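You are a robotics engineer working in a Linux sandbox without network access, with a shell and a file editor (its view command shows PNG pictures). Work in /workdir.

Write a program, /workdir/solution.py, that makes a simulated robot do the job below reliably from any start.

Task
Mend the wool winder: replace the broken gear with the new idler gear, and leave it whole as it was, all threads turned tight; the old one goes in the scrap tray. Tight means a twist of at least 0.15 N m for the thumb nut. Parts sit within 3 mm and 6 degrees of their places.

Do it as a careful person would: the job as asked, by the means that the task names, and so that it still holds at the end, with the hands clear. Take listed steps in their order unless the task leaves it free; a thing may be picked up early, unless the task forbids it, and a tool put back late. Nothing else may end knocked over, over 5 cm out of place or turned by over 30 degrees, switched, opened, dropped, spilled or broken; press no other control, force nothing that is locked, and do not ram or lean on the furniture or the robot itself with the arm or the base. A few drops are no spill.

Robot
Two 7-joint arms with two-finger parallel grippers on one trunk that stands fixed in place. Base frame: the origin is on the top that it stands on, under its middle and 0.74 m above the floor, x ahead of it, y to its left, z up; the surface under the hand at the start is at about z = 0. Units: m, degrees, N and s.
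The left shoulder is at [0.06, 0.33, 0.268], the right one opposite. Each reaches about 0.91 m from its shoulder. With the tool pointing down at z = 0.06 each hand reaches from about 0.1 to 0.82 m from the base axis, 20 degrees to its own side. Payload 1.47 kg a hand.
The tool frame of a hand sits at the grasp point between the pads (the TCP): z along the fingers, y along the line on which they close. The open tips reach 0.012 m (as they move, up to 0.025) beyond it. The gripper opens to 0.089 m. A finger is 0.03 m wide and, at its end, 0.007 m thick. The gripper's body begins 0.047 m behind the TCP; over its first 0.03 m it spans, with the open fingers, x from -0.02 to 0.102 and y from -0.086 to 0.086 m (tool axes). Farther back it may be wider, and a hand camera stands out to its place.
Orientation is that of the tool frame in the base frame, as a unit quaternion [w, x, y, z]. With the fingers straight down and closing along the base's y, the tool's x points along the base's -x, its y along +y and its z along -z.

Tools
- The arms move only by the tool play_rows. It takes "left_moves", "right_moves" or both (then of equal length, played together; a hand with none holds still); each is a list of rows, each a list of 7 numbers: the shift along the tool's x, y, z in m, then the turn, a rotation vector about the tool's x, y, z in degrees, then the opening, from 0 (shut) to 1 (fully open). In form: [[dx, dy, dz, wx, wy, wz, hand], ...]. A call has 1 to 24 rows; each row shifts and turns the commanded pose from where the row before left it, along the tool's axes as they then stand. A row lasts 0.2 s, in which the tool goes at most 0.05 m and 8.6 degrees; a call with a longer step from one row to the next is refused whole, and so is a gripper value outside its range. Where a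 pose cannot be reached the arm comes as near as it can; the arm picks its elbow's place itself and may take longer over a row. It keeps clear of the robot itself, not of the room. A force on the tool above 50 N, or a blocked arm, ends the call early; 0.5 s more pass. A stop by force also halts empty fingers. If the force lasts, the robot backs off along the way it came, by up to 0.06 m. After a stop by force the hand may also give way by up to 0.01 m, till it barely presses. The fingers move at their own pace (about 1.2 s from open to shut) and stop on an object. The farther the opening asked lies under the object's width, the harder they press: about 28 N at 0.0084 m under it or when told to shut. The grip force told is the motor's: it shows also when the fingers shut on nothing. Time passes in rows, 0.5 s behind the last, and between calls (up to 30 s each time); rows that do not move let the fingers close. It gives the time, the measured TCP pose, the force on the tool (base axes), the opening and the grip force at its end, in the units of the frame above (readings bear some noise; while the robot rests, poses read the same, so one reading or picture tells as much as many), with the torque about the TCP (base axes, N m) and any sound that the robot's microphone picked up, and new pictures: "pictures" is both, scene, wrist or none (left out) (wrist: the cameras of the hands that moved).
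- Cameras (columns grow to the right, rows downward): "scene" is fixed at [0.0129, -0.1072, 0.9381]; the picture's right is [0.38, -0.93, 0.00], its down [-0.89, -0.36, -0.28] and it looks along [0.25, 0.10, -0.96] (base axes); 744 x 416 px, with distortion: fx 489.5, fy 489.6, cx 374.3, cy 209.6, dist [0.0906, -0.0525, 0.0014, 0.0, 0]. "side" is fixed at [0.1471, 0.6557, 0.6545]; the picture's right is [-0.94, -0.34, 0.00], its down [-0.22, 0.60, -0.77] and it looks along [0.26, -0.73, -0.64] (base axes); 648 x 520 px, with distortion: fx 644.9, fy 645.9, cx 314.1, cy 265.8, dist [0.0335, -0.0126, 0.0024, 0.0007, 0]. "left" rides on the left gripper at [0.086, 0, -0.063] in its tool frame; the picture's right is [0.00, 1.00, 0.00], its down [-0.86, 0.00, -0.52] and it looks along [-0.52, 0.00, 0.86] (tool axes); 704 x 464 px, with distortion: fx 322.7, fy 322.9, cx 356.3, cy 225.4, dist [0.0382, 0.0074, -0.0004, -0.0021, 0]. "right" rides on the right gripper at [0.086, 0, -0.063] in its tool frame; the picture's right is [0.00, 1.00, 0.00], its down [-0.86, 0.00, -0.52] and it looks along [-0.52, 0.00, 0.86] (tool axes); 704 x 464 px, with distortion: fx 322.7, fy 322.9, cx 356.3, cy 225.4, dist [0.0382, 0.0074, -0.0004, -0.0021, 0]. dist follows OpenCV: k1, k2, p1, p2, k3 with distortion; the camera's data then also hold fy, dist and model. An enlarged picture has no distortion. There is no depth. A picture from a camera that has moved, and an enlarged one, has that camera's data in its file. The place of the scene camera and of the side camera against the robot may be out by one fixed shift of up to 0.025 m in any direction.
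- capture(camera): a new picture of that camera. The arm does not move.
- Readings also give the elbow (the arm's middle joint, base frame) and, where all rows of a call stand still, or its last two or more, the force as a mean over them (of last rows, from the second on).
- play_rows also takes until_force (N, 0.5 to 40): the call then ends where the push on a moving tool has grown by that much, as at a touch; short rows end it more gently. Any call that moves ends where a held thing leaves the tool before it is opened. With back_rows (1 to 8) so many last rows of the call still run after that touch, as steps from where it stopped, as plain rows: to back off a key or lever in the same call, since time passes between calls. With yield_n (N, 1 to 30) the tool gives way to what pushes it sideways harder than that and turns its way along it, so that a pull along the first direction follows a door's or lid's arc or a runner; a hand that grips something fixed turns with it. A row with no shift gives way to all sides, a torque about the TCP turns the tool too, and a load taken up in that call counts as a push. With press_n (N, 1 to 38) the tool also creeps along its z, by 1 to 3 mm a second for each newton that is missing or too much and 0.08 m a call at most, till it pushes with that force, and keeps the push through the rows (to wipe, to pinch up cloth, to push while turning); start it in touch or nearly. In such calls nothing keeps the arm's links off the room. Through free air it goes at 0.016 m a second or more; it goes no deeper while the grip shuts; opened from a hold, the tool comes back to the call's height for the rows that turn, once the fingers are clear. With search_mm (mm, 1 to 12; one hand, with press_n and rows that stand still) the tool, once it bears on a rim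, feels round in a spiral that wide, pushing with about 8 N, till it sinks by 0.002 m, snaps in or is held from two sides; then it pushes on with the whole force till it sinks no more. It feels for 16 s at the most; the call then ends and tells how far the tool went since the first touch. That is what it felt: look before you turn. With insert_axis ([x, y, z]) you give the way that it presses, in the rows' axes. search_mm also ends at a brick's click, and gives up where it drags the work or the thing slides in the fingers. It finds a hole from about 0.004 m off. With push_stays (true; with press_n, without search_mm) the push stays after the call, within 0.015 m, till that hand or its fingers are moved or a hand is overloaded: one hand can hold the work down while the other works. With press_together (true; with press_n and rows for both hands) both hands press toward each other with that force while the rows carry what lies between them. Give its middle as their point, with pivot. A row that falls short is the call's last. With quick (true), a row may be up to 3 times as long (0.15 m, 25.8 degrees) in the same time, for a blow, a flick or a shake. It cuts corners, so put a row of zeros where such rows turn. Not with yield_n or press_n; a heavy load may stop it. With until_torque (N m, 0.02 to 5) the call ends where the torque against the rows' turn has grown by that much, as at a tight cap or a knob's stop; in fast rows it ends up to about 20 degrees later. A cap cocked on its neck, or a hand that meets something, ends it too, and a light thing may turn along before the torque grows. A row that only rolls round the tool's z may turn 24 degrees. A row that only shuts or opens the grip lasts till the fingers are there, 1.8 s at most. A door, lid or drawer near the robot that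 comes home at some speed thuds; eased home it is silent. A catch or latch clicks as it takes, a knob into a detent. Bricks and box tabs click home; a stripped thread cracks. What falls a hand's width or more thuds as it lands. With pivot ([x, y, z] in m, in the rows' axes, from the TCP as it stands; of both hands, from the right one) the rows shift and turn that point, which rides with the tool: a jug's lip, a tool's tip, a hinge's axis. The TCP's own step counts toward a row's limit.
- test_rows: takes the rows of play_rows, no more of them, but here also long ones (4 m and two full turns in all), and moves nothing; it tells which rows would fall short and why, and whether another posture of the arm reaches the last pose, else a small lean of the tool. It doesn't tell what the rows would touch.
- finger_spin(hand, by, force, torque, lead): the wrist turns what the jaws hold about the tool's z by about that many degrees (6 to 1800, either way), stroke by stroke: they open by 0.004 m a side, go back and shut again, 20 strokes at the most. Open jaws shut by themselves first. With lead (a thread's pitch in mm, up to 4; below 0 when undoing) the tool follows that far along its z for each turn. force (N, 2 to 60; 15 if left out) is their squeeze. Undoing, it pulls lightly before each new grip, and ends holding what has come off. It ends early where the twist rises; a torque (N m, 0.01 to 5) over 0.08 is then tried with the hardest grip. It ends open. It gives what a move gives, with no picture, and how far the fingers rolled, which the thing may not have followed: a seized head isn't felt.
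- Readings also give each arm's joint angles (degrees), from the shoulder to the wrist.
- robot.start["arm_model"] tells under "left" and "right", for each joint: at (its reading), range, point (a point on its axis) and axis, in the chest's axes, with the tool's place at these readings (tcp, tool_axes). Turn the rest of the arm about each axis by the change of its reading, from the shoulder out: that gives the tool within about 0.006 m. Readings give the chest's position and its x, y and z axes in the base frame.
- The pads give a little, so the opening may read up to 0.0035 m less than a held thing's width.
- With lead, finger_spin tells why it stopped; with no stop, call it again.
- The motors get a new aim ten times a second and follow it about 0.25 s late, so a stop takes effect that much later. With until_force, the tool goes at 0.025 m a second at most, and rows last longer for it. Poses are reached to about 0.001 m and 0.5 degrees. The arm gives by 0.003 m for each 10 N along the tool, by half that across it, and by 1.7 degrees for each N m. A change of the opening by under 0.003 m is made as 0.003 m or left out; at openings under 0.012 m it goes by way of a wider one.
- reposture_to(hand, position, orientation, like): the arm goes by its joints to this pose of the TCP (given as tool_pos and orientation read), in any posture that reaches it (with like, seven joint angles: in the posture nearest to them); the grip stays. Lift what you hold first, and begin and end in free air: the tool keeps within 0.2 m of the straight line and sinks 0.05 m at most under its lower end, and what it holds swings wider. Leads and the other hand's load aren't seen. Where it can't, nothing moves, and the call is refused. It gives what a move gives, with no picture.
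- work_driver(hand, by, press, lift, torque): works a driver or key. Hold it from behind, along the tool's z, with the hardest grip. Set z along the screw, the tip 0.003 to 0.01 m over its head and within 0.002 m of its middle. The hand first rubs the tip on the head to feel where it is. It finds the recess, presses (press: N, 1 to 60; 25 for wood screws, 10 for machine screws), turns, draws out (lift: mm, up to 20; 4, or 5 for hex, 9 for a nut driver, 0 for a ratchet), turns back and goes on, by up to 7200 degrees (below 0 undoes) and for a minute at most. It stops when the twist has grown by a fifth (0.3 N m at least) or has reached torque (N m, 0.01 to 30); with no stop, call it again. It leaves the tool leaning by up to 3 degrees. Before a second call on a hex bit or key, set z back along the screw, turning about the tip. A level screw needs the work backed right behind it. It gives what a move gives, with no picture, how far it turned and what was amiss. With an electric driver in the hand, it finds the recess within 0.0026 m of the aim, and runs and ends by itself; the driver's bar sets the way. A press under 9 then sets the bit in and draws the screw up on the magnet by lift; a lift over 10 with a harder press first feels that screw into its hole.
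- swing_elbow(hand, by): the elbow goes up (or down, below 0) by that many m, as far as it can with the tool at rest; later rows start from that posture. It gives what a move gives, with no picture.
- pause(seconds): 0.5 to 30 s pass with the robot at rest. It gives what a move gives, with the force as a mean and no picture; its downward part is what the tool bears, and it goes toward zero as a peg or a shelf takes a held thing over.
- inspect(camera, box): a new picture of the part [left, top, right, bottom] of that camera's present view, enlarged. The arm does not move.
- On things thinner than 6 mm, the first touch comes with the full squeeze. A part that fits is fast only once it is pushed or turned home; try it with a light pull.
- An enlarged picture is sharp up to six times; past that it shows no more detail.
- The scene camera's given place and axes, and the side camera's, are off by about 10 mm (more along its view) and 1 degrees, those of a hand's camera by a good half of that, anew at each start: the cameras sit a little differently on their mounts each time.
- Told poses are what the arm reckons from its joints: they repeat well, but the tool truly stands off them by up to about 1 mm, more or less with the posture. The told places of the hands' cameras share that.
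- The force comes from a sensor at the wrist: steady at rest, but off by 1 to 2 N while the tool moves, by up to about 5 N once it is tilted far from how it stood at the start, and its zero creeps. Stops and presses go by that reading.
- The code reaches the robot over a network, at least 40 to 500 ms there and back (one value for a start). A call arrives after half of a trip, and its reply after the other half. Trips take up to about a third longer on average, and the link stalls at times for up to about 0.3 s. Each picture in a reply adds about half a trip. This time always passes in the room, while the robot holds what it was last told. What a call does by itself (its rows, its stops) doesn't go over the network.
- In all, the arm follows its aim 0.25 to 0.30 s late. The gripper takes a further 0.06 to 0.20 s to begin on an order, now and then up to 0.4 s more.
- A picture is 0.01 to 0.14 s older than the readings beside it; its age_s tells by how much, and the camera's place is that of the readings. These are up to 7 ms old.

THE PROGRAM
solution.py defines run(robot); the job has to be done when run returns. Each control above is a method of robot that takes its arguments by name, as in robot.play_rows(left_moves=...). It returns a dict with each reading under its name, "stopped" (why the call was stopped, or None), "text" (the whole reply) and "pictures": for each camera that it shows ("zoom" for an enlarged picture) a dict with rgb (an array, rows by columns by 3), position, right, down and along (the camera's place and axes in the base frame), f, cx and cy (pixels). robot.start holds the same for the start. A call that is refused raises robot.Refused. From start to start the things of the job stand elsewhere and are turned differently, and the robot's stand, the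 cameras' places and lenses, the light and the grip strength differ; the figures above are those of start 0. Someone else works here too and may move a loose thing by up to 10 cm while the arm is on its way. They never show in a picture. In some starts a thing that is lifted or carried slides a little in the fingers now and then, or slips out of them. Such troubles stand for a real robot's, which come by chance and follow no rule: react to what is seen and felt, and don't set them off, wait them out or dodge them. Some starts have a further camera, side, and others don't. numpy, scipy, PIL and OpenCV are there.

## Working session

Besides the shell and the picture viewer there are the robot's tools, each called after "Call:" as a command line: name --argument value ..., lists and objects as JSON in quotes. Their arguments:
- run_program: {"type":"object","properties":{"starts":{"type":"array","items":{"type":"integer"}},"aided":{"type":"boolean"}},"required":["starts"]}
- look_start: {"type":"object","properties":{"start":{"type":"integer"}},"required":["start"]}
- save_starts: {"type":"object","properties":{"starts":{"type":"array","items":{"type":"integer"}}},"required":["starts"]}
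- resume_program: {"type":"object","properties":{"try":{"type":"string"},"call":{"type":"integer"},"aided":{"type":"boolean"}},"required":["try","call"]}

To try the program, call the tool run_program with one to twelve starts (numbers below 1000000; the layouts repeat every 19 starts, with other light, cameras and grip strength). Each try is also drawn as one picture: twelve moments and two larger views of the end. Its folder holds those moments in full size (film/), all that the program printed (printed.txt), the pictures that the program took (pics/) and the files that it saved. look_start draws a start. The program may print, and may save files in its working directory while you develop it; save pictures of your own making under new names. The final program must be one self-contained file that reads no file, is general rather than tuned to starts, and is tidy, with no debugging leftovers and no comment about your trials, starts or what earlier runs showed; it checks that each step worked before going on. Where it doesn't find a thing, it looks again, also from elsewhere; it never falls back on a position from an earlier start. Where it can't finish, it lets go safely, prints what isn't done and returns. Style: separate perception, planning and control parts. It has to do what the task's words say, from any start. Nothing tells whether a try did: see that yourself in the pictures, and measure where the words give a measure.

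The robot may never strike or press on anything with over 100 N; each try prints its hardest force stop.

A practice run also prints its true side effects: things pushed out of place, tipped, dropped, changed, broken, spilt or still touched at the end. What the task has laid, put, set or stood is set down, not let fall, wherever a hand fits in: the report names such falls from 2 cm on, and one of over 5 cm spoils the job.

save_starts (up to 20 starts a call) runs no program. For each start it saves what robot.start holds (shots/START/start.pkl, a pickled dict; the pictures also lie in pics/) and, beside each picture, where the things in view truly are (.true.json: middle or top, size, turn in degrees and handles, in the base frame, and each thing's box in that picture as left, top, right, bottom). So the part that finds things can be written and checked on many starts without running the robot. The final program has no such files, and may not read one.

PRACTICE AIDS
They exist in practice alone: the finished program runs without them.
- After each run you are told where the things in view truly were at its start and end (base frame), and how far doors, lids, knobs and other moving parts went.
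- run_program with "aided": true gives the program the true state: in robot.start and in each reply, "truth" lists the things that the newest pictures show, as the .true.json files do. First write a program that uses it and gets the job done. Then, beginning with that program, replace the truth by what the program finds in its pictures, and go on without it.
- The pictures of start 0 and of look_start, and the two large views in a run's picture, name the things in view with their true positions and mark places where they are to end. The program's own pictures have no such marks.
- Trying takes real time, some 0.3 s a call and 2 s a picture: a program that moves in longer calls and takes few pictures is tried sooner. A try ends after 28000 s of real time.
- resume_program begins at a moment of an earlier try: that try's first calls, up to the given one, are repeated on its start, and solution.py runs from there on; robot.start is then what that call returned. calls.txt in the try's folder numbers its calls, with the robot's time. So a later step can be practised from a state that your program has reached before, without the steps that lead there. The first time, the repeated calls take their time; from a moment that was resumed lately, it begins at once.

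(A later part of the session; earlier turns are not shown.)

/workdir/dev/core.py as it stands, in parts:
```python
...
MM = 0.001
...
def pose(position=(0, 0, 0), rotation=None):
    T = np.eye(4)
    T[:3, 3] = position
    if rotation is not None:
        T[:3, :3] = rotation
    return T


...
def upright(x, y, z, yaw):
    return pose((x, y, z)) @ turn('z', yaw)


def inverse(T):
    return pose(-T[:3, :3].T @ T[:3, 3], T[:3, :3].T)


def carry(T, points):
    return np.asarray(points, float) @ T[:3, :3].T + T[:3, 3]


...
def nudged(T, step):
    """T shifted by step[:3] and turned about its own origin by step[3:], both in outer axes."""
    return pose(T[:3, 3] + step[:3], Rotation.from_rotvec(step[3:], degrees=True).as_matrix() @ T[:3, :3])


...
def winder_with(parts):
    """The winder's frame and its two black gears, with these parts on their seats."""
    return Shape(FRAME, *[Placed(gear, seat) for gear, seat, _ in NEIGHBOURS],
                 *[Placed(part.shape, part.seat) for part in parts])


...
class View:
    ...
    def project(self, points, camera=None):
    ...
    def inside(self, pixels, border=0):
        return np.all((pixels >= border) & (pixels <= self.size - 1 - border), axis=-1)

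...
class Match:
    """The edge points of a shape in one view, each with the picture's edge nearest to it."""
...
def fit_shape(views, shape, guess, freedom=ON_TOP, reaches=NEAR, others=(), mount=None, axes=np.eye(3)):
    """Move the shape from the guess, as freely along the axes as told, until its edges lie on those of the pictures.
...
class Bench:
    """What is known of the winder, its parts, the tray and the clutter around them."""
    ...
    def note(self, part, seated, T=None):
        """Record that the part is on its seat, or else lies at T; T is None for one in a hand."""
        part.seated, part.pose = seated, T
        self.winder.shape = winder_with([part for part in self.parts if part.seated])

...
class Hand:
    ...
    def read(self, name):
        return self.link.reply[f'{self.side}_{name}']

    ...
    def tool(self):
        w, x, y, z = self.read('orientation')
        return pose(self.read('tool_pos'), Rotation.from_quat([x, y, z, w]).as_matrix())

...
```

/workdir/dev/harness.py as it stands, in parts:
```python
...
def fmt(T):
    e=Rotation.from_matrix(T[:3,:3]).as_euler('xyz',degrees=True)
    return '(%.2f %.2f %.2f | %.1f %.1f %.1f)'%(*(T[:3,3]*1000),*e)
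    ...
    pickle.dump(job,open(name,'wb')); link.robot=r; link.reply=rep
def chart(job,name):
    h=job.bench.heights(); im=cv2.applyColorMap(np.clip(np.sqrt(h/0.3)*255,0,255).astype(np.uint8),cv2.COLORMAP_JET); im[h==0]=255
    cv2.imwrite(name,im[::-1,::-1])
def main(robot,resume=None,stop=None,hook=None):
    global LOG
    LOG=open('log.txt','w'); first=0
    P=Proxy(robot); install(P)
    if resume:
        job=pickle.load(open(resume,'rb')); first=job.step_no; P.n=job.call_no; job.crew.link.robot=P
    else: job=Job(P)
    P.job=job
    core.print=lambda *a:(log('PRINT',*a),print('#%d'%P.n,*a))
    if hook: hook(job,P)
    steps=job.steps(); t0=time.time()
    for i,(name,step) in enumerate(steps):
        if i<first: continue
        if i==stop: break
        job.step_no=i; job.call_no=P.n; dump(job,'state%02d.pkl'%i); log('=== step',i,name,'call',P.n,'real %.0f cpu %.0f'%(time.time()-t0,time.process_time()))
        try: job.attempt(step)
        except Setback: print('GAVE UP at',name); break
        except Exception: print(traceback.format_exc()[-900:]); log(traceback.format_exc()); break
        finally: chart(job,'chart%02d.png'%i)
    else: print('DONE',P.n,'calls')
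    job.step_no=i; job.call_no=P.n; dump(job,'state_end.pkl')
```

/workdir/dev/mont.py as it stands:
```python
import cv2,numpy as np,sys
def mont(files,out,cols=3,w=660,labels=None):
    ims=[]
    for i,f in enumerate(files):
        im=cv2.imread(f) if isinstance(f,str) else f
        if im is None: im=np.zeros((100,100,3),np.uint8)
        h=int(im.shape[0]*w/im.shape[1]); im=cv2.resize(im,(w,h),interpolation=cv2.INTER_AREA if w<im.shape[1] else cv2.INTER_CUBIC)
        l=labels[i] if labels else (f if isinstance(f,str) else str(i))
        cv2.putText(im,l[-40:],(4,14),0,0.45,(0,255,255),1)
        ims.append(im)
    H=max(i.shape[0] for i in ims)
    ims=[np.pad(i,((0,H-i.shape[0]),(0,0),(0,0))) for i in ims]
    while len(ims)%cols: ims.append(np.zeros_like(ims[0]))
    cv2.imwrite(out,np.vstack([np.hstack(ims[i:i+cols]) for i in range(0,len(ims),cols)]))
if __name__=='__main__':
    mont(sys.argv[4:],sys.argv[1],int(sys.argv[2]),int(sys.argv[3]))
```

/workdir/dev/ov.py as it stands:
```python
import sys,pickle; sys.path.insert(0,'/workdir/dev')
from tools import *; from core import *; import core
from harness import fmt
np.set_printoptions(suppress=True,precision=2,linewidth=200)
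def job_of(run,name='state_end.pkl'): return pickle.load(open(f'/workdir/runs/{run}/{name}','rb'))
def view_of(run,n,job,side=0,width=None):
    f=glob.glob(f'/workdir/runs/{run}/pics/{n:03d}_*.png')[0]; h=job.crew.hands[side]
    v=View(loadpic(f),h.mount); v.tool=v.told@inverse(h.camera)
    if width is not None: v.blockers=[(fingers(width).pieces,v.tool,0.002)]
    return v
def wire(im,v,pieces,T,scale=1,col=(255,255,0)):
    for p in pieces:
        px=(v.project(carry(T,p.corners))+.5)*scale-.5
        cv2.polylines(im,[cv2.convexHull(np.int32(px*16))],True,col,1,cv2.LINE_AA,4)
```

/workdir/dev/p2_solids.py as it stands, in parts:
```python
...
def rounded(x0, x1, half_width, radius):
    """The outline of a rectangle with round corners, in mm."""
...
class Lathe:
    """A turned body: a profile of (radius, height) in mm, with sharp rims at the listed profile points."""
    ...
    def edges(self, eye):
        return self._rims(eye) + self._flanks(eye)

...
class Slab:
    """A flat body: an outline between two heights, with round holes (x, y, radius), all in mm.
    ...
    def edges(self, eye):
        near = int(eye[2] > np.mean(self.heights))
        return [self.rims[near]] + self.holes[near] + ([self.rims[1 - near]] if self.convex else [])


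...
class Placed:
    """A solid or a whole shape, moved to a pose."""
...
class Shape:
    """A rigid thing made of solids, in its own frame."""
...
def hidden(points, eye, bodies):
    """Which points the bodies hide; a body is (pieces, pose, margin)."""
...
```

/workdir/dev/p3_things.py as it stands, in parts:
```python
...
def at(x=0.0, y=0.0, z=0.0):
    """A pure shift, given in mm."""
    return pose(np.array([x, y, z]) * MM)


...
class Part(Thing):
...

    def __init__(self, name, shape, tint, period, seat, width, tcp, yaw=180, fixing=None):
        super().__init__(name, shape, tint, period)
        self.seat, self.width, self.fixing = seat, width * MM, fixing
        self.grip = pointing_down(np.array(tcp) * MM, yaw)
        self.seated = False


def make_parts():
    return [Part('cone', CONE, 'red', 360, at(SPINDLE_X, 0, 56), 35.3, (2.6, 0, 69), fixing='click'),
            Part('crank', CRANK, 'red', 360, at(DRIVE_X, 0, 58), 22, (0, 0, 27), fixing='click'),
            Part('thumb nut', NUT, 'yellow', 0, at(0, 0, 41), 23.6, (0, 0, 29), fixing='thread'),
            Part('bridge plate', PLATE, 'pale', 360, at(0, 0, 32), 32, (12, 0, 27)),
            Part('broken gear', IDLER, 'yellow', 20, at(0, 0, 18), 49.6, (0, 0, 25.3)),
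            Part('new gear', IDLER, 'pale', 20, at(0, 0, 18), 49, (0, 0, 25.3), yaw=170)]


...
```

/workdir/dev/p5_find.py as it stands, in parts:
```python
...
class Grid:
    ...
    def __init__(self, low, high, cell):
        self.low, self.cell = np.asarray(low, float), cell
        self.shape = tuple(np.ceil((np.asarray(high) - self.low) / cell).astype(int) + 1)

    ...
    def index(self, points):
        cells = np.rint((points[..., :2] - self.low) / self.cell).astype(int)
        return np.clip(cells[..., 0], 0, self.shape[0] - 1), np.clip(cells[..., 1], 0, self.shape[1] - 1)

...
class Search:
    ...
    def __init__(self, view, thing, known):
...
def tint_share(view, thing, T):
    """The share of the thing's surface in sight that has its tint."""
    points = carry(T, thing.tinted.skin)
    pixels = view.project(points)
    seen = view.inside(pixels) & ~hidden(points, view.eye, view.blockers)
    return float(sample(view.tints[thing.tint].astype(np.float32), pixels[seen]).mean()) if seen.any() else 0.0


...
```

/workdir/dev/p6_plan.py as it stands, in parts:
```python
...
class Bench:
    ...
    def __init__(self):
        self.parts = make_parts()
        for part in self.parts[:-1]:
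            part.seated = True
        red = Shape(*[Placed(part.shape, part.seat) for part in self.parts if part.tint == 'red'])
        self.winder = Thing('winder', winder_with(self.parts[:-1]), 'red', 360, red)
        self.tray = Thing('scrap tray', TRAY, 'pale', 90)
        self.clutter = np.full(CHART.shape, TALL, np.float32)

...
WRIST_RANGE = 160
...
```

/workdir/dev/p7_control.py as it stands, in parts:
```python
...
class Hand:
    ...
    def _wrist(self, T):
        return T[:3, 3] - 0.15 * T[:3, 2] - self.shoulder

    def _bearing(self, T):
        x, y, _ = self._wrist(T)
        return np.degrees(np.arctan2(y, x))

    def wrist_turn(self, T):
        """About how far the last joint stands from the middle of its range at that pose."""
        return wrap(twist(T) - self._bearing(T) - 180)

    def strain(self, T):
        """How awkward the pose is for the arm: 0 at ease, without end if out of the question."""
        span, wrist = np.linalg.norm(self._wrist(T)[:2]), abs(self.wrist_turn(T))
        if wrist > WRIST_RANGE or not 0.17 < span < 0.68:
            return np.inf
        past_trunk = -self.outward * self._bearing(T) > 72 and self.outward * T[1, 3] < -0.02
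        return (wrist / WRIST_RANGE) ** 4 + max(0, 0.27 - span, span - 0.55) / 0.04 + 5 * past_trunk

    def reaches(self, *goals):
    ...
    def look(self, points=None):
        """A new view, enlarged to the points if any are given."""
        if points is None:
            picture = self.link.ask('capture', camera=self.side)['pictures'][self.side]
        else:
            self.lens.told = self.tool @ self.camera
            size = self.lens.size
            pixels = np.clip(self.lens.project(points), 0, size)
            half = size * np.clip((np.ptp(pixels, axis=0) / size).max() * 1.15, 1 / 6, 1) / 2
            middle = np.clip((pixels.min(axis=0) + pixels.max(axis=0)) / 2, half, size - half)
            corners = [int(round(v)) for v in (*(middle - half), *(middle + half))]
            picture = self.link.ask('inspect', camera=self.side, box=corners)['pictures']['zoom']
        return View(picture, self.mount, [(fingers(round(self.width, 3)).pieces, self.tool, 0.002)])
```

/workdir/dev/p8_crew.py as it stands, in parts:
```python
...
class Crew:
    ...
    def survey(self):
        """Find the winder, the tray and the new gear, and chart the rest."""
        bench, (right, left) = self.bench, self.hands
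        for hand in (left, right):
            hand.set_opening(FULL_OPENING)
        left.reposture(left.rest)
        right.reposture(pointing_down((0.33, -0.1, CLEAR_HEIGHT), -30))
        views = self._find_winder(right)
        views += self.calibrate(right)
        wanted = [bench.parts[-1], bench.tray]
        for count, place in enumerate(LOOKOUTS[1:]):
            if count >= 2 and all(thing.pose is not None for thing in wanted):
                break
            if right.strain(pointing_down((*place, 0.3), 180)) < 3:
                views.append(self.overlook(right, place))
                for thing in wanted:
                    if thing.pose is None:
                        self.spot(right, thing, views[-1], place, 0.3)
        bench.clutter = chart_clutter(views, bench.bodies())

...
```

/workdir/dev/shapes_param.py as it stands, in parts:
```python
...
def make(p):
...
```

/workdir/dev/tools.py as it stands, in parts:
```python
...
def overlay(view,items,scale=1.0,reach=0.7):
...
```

View /workdir/dev/m.png

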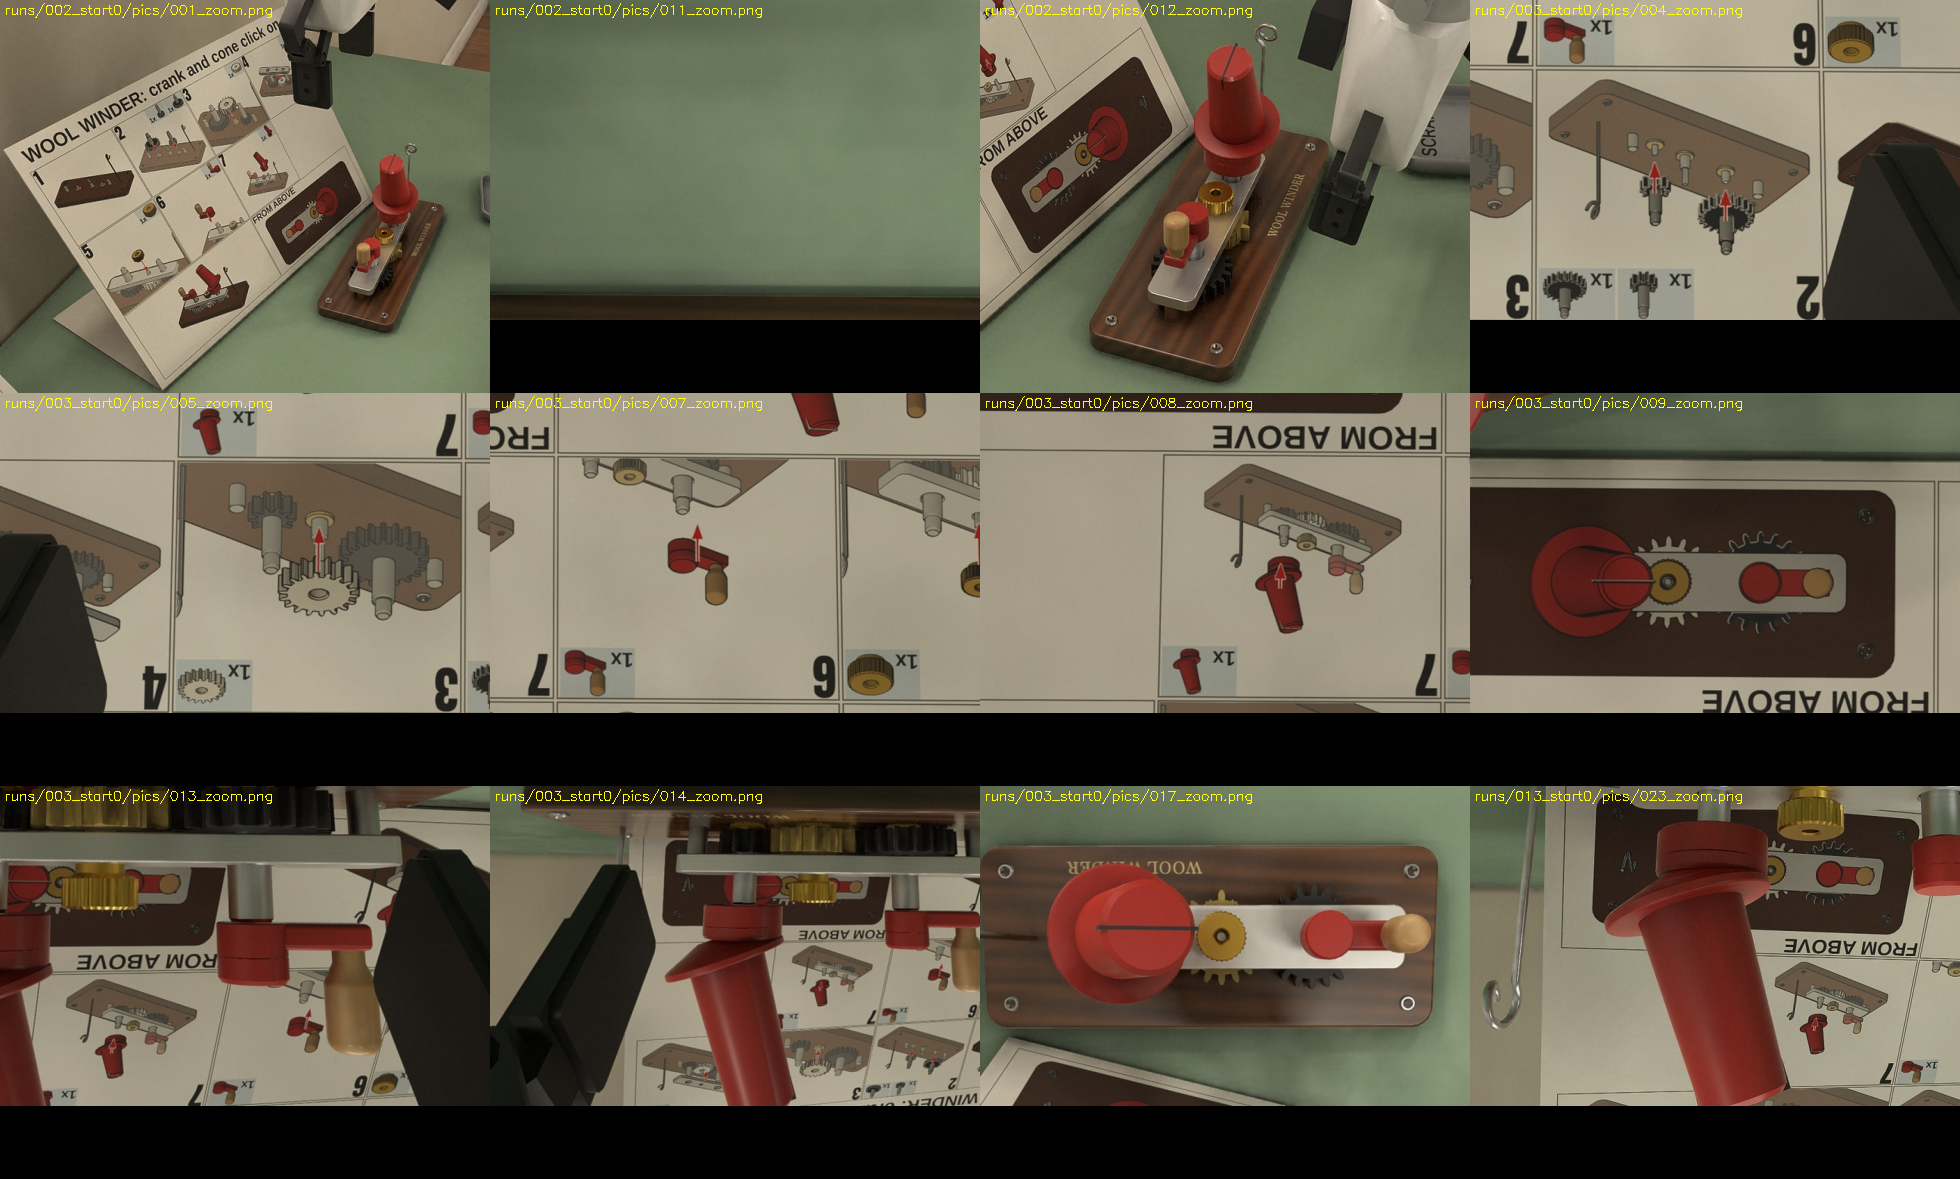

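```bash
cd /workdir/dev; cat > pfit.py <<'E'
from ov import *
from mont import mont
def pts(shape,T,v): return np.vstack([e[0] for e in shape.edges(carry(inverse(T),v.eye))])
def pfit(make,P,names,scenes,reaches,spread={}):
    """scenes: [view,T,others,sd6]"""
    P=dict(P); P0=dict(P); n=len(names); X=np.zeros((len(scenes),6))
    sig=np.concatenate([[spread.get(k,1.0) for k in names]]+[s[3] for s in scenes])
    for reach in reaches:
        S=make(P); Ss=[make({**P,k:P[k]+1e-3}) for k in names]; R=[];J=[];W=[];TOL=[]
        for i,(v,T0,others,sd) in enumerate(scenes):
            T=nudged(T0,X[i]); m=Match(v,S,T,others,reach*MM); cnt=len(pts(S,T,v))
            f=lambda p,T:((v.project(carry(T,p))-m.targets)*m.normals).sum(1)/m.noise
            r=f(m.points,T); j=np.zeros((len(r),n+6*len(scenes)))
            for k,S2 in enumerate(Ss):
                e=pts(S2,T,v)
                if len(e)==cnt: j[:,k]=(f(e[m.index],T)-r)/1e-3
            j[np.abs(j)>80]=0
            for k in range(6):
                d=np.zeros(6); d[k]=PROBE[k]; j[:,n+6*i+k]=(f(m.points,nudged(T0,X[i]+d))-r)/PROBE[k]
            R.append(r);J.append(j);W.append(m.strength);TOL.append(np.full(len(r),max(1.2,0.3*reach*MM*m.scale/m.noise)))
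        r,J,st,tol=map(np.concatenate,(R,J,W,TOL)); x=np.concatenate([[P[k]-P0[k] for k in names],X.ravel()]); ch=0*x
        for _ in range(10):
            w=st/(1+((r+J@ch)/tol)**2)**2/(2*tol)**2
            ch=-np.linalg.solve(J.T@(J*w[:,None])+np.diag(sig**-2.),J.T@(w*r)+x*sig**-2.)
        for k,c in zip(names,ch): P[k]+=c
        X+=ch[n:].reshape(-1,6)
    print('score',np.mean(st*(np.abs(r)<2.5))); print({k:round(float(P[k]),2) for k in names}); print(X*[1e3,1e3,1e3,1,1,1])
    return P,[nudged(s[1],x) for s,x in zip(scenes,X)]
E
cat > t10.py <<'E'
from pfit import *
run='018_start0'; job=job_of(run); Pt=job.bench.parts; h=job.crew.hands[0]
h.mount.step=np.array([3.4e-3,-6.15e-3,13.4e-3,-0.69,0.03,-0.29])
def crank(P):
    return Shape(Lathe([(P['r']-.7,0),(P['r'],.7),(P['r'],P['h']-P['c']),(P['r']-P['c'],P['h'])],(3,)),
      Slab(rounded(9,P['ax'],P['aw'],1.5),P['a0'],P['a1']),
      Placed(Lathe([(P['n'],8),(P['n2'],P['nz']),(P['k1'],P['z1']),(P['k'],P['z2']),(P['k'],P['z3']),(P['k4'],P['z4']),(P['k5'],P['z5'])]),at(P['kx'])))
P=dict(r=10.9,h=18,c=1,ax=35.5,aw=6.6,a0=1.2,a1=7.5,n=5,n2=5,nz=12,k1=7.3,z1=16.5,k=7.95,z2=19.5,z3=34.5,k4=7,z4=37,k5=4,z5=38.4,kx=30)
W=upright(.364,-.003,0,90); full=winder_with(Pt[:5]); rest=winder_with([Pt[0]]+Pt[2:5])
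sc=[]
for r,n,w in(('003_start0',13,0.0888),('003_start0',17,0.0888),('013_start0',24,0.0888),(run,55,0.038)):
    v=view_of(r,n,job,0,w); others=winder_with(Pt[2:5]) if r==run else rest
    f=fit_shape([v],others,W,(.002,.002,.002,.2,.2,.4),others=[(CRANK,W@Pt[1].seat)]); print(fmt(f.pose),f.score)
    sc.append([v,f.pose@Pt[1].seat,[(others,f.pose)],np.array([1e-4,1e-4,1e-4,.2,.2,1.5])])
v=view_of(run,64,job,0,0.022); v.blockers=[(v.blockers[0][0],v.tool,0.0005)]
sc.append([v,v.tool@inverse(Pt[1].grip),[],np.array([3e-4,3e-4,4e-4,.4,.3,1.0])])
P,Ts=pfit(crank,P,list(P),sc,(2,1.5,1,1,.7,.7,.5,.5))
mont([overlay(s[0],[(crank(P),T)],1.4,0.5) for s,T in zip(sc,Ts)],'/workdir/dev/m.png',3,660)
E
python3 t10.py
```

```text
Traceback (most recent call last):
  File "/workdir/dev/t10.py", line 13, in <module>
    f=fit_shape([v],others,W,(.002,.002,.002,.2,.2,.4),others=[(CRANK,W@Pt[1].seat)]); print(fmt(f.pose),f.score)
  File "/workdir/dev/core.py", line 584, in fit_shape
    matches = [Match(view, shape, moved(state), others, reach * MM) for view in views]
               ~~~~~^^^^^^^^^^^^^^^^^^^^^^^^^^^^^^^^^^^^^^^^^^^^^^^
  File "/workdir/dev/core.py", line 509, in __init__
    points, tangents = map(np.vstack, zip(*shape.edges(carry(inverse(T), view.eye))))
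                                           ~~~~~~~~~~~^^^^^^^^^^^^^^^^^^^^^^^^^^^^^
  File "/workdir/dev/core.py", line 282, in edges
    return [edge for solid in self.solids for edge in solid.edges(eye)]
                                                      ~~~~~~~~~~~^^^^^
  File "/workdir/dev/core.py", line 263, in edges
    for points, directions in self.solid.edges(carry(inverse(self.pose), eye))]
                              ~~~~~~~~~~~~~~~~^^^^^^^^^^^^^^^^^^^^^^^^^^^^^^^^
  File "/workdir/dev/core.py", line 282, in edges
    return [edge for solid in self.solids for edge in solid.edges(eye)]
                                                      ~~~~~~~~~~~^^^^^
  File "/workdir/dev/core.py", line 184, in edges
    return self._rims(eye) + self._flanks(eye)
           ~~~~~~~~~~^^^^^
  File "/workdir/dev/core.py", line 190, in _rims
    for ((points, directions), sharp), below, above in zip(self.rings, slopes, slopes[1:]):
                                                           ^^^^^^^^^^
AttributeError: 'Lathe' object has no attribute 'rings'. Did you mean: 'rims'?
```

View /workdir/dev/m.png

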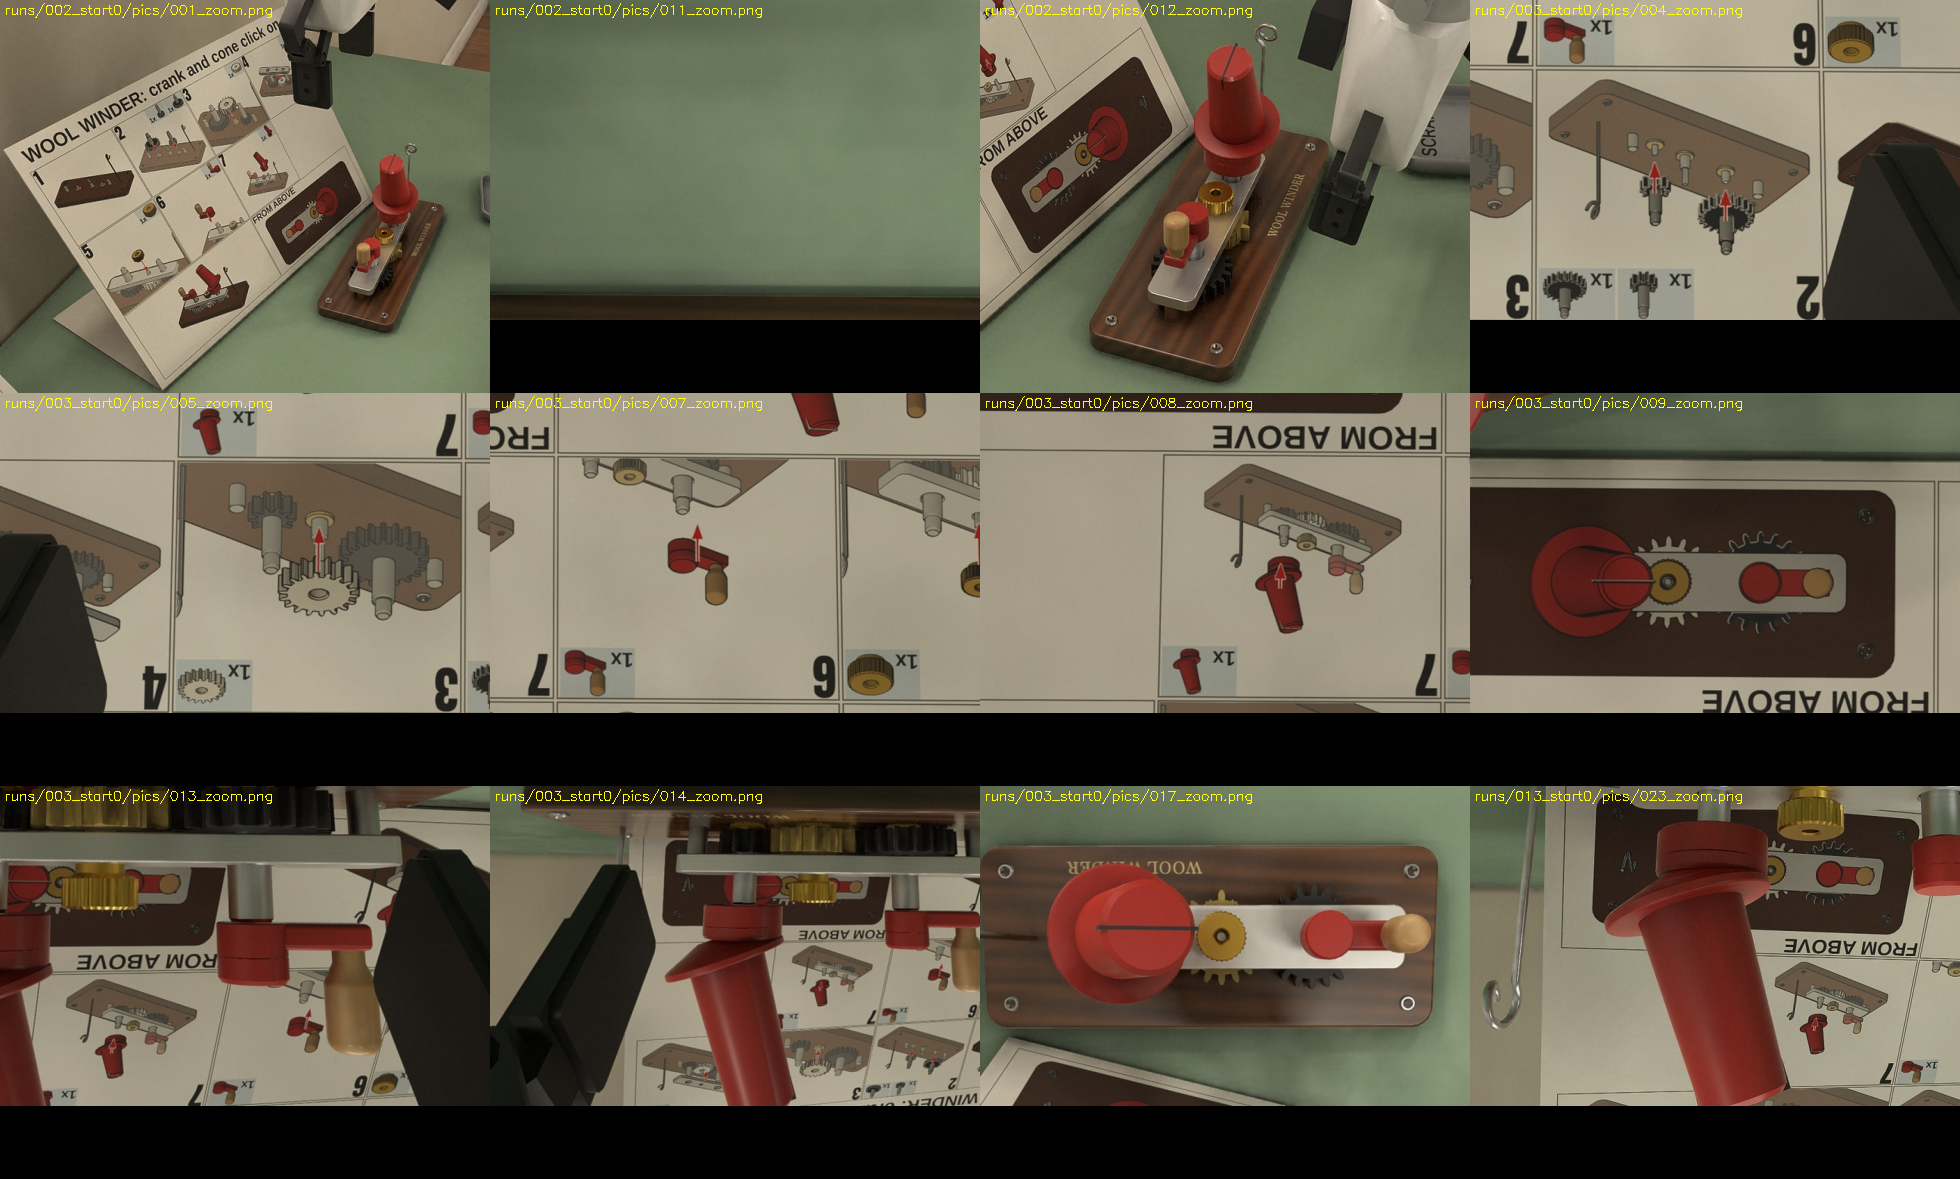

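```bash
cd /workdir/dev; python3 - <<'E'
s=open('harness.py').read()
s=s.replace("def chart(job,name):",'''def load(name):
    job=pickle.load(open(name,'rb')); b=job.bench; f=Bench()
    for o,n in zip(b.parts+[b.tray,b.winder],f.parts+[f.tray,f.winder]):
        for k,v in n.__dict__.items():
            if k not in('pose','last_seen','seated') or k not in o.__dict__: setattr(o,k,v)
    for k,v in f.__dict__.items(): b.__dict__.setdefault(k,v)
    p=b.parts[0]; b.note(p,p.seated,p.pose)
    return job
def chart(job,name):''').replace("job=pickle.load(open(resume,'rb'));","job=load(resume);")
open('harness.py','w').write(s)
s=open('ov.py').read()
s=s.replace("from harness import fmt","from harness import fmt,load").replace("pickle.load(open(f'/workdir/runs/{run}/{name}','rb'))","load(f'/workdir/runs/{run}/{name}')")
open('ov.py','w').write(s)
E
python3 t10.py
```

```text
(365.34 -3.31 0.24 | -0.1 0.1 90.0) 0.24338417
(363.40 -1.78 -0.55 | 0.0 0.0 90.0) 0.20502138
(364.29 -3.37 -1.18 | 0.1 0.1 89.7) 0.8449038
(363.93 -3.45 -0.60 | -0.0 0.1 90.0) 0.8862065
score 0.6364803
{'r': 10.89, 'h': 18.62, 'c': 0.97, 'ax': 35.46, 'aw': 6.88, 'a0': 1.14, 'a1': 8.26, 'n': 4.8, 'n2': 4.97, 'nz': 12.37, 'k1': 7.26, 'z1': 16.78, 'k': 8.0, 'z2': 19.39, 'z3': 34.82, 'k4': 7.28, 'z4': 37.27, 'k5': 4.35, 'z5': 38.77, 'kx': 30.04}
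[[-0.   -0.    0.02  0.02 -0.   -0.06]
 [ 0.01  0.    0.   -0.    0.02  0.12]
 [-0.    0.01  0.02  0.01  0.    0.91]
 [ 0.03 -0.09  0.04  0.17  0.03 -0.04]
 [-0.39  0.2  -0.32 -0.25 -0.29 -0.06]]
```

```bash
cd /workdir/dev; sed -i "s/f=fit_shape(\[v\],others,W,(.002,.002,.002,.2,.2,.4),others=\[(CRANK,W@Pt\[1\].seat)\])/f=fit_shape([v],full if r!=run else winder_with(Pt[1:5]),W,(.01,.01,.01,1,1,1),FAR+NEAR)/; s/v=view_of(r,n,job,0,w);/v=view_of(r,n,job,int(r[:3]=='003'),w);/" t10.py; python3 t10.py
```

```text
(373.90 -0.30 3.82 | 0.6 0.6 89.4) 0.31514704
(360.78 -1.82 -6.77 | 0.3 -0.1 89.8) 0.9073864
(363.35 -3.53 -0.84 | 0.1 0.2 89.4) 0.8266294
(363.90 -3.58 -0.71 | 0.0 0.0 90.0) 0.8829144
score 0.8174372
{'r': 10.88, 'h': 18.39, 'c': 0.94, 'ax': 35.49, 'aw': 6.8, 'a0': 0.84, 'a1': 7.96, 'n': 4.92, 'n2': 5.02, 'nz': 12.28, 'k1': 7.54, 'z1': 17.08, 'k': 8.01, 'z2': 19.35, 'z3': 34.95, 'k4': 7.35, 'z4': 37.01, 'k5': 4.13, 'z5': 38.46, 'kx': 30.1}
[[ 0.01 -0.01 -0.03 -0.04 -0.   -0.55]
 [ 0.    0.01  0.   -0.04  0.04  0.03]
 [ 0.02 -0.    0.1   0.11  0.04  0.4 ]
 [ 0.01 -0.09  0.05  0.15  0.01  0.01]
 [-0.39  0.13 -0.16 -0.19 -0.34 -0.11]]
```

```bash
cd /workdir/dev; python3 - <<'E'
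s=open('p3_things.py').read()
a=s.index('CRANK = '); b=s.index('CONE = ')
s=s[:a]+'''CRANK_ARM = Shape(Lathe([(10.2, 0), (10.9, 0.7), (10.9, 17.3), (9.95, 18.3)], (3,)), Slab(rounded(9, 35.5, 6.8, 1.5), 0.9, 8))
CRANK = Shape(CRANK_ARM, Placed(Lathe([(4.9, 8), (5, 12.3), (7.5, 17), (8, 19.35), (8, 35), (7.35, 37), (4.1, 38.5)]), at(30)))
'''+s[b:]
s=s.replace('''yaw=180, fixing=None):
        super().__init__(name, shape, tint, period)''','''yaw=180, fixing=None, tinted=None):
        super().__init__(name, shape, tint, period, tinted)''').replace("(0, 0, 27), fixing='click')","(0, 0, 27), fixing='click', tinted=CRANK_ARM)")
open('p3_things.py','w').write(s)
s=open('p5_find.py').read()
s=s.replace('''    seen = view.inside(pixels) & ~hidden(points, view.eye, view.blockers)
''','''    seen = view.inside(pixels) & ~hidden(points, view.eye, view.blockers + [(thing.shape.pieces, T, -0.5 * MM)])
''')
open('p5_find.py','w').write(s)
s=open('p7_control.py').read()
s=s.replace('''        span, wrist = np.linalg.norm(self._wrist(T)[:2]), abs(self.wrist_turn(T))
''','''        arm = self._wrist(T)[:2]
        span, wrist = np.linalg.norm(arm), abs(self.wrist_turn(T))
''').replace('''        past_trunk = -self.outward * self._bearing(T) > 72 and self.outward * T[1, 3] < -0.02
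        return (wrist / WRIST_RANGE) ** 4 + max(0, 0.27 - span, span - 0.55) / 0.04 + 5 * past_trunk
''','''        from_trunk = np.linalg.norm(self.shoulder[:2] + np.outer(np.linspace(0, 1, 30), arm), axis=1).min()
        return ((wrist / WRIST_RANGE) ** 4 + max(0, 0.27 - span, span - 0.58) / 0.04
                + max(0, 0.12 - from_trunk) / 0.006)
''')
s=s.replace("self.tool, 0.002)])","self.tool, 0.001)])")
open('p7_control.py','w').write(s)
s=open('p6_plan.py').read()
s=s.replace("red = Shape(*[Placed(part.shape, part.seat)","red = Shape(*[Placed(part.tinted, part.seat)")
open('p6_plan.py','w').write(s)
s=open('p8_crew.py').read()
s=s.replace("wanted = [bench.parts[-1], bench.tray]","wanted = [bench.tray, bench.parts[-1]]")
open('p8_crew.py','w').write(s)
E
sh mkcore.sh; cat > ../solution.py <<'E'
import sys; sys.path.insert(0,'/workdir/dev')
import harness
def run(robot): harness.main(robot,resume='/workdir/runs/018_start0/state02.pkl')
E
sed -n 38,42p ../runs/018_start0/calls.txt; sed -n 1,3p ../runs/018_start0/calls.txt; wc -l ../runs/018_start0/calls.txt; grep -c test_rows ../runs/018_start0/calls.txt
```

```text
38 70.4 s play_rows
39 71.9 s play_rows
40 73.4 s play_rows
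41 74.7 s play_rows
42 77.6 s play_rows
1 1.0 s play_rows
2 2.1 s play_rows
3 3.2 s play_rows
66 ../runs/018_start0/calls.txt
6
```

Call:
resume_program --try "018_start0" --call 40 --aided true

```text
start 0: the program ran to its end; ended at 447 s after 148 calls; force stops 0; side effects: ww worn is still touched; picture: runs/019_start0/film.png
truly, at the start (base frame, m): drive gear middle [0.365, 0.045, 0.043], turned -90.0 degrees; spindle gear middle [0.365, -0.039, 0.042], turned -90.0 degrees; idler gear middle [0.249, 0.238, 0.006], turned 18.0 degrees; bridge plate middle [0.365, 0.009, 0.036], turned -90.0 degrees; thumb nut middle [0.365, -0.003, 0.048], turned -90.0 degrees; crank middle [0.365, 0.059, 0.077], turned -90.0 degrees; winding cone middle [0.365, -0.043, 0.104], turned -90.0 degrees; broken gear middle [0.365, -0.003, 0.024], turned -90.0 degrees; dish top [0.225, -0.19, 0.004], turned -75.0 degrees; wool winder leaflet middle [0.567, 0.053, 0.133], turned -104.0 degrees; finial middle [0.355, 0.34, 0.015], turned -180.0 degrees; scrap tray middle [0.225, -0.19, 0.009], turned -75.0 degrees; padded arm middle [0.272, 0.404, 0.007], turned -93.0 degrees; bust section middle [0.408, 0.45, 0.04], turned -100.0 degrees
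truly, at the end (base frame, m): drive gear middle [0.365, 0.045, 0.043], turned -90.0 degrees; spindle gear middle [0.365, -0.039, 0.042], turned -90.0 degrees; idler gear middle [0.249, 0.238, 0.006], turned 18.0 degrees; bridge plate middle [0.416, -0.209, 0.005], turned 180.0 degrees; thumb nut middle [0.259, -0.043, 0.007], turned -133.0 degrees; crank middle [0.259, 0.08, 0.019], turned -91.0 degrees; winding cone middle [0.175, 0.002, 0.048], turned -90.0 degrees; broken gear middle [0.27, -0.521, 0.379], turned -180.0 degrees; dish top [0.225, -0.19, 0.004], turned -75.0 degrees; wool winder leaflet middle [0.567, 0.053, 0.133], turned -104.0 degrees; finial middle [0.355, 0.34, 0.015], turned -180.0 degrees; padded arm middle [0.272, 0.404, 0.007], turned -93.0 degrees; bust section middle [0.408, 0.45, 0.04], turned -100.0 degrees
#152 Setback: the left camera's views of the winder don't agree.
#161 Setback: the left camera's views of the winder don't agree.
#170 Setback: the left camera's views of the winder don't agree.
#179 Setback: the left camera's views of the winder don't agree.
#188 Setback: the left camera's views of the winder don't agree.
GAVE UP at put the broken gear in the scrap tray
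```

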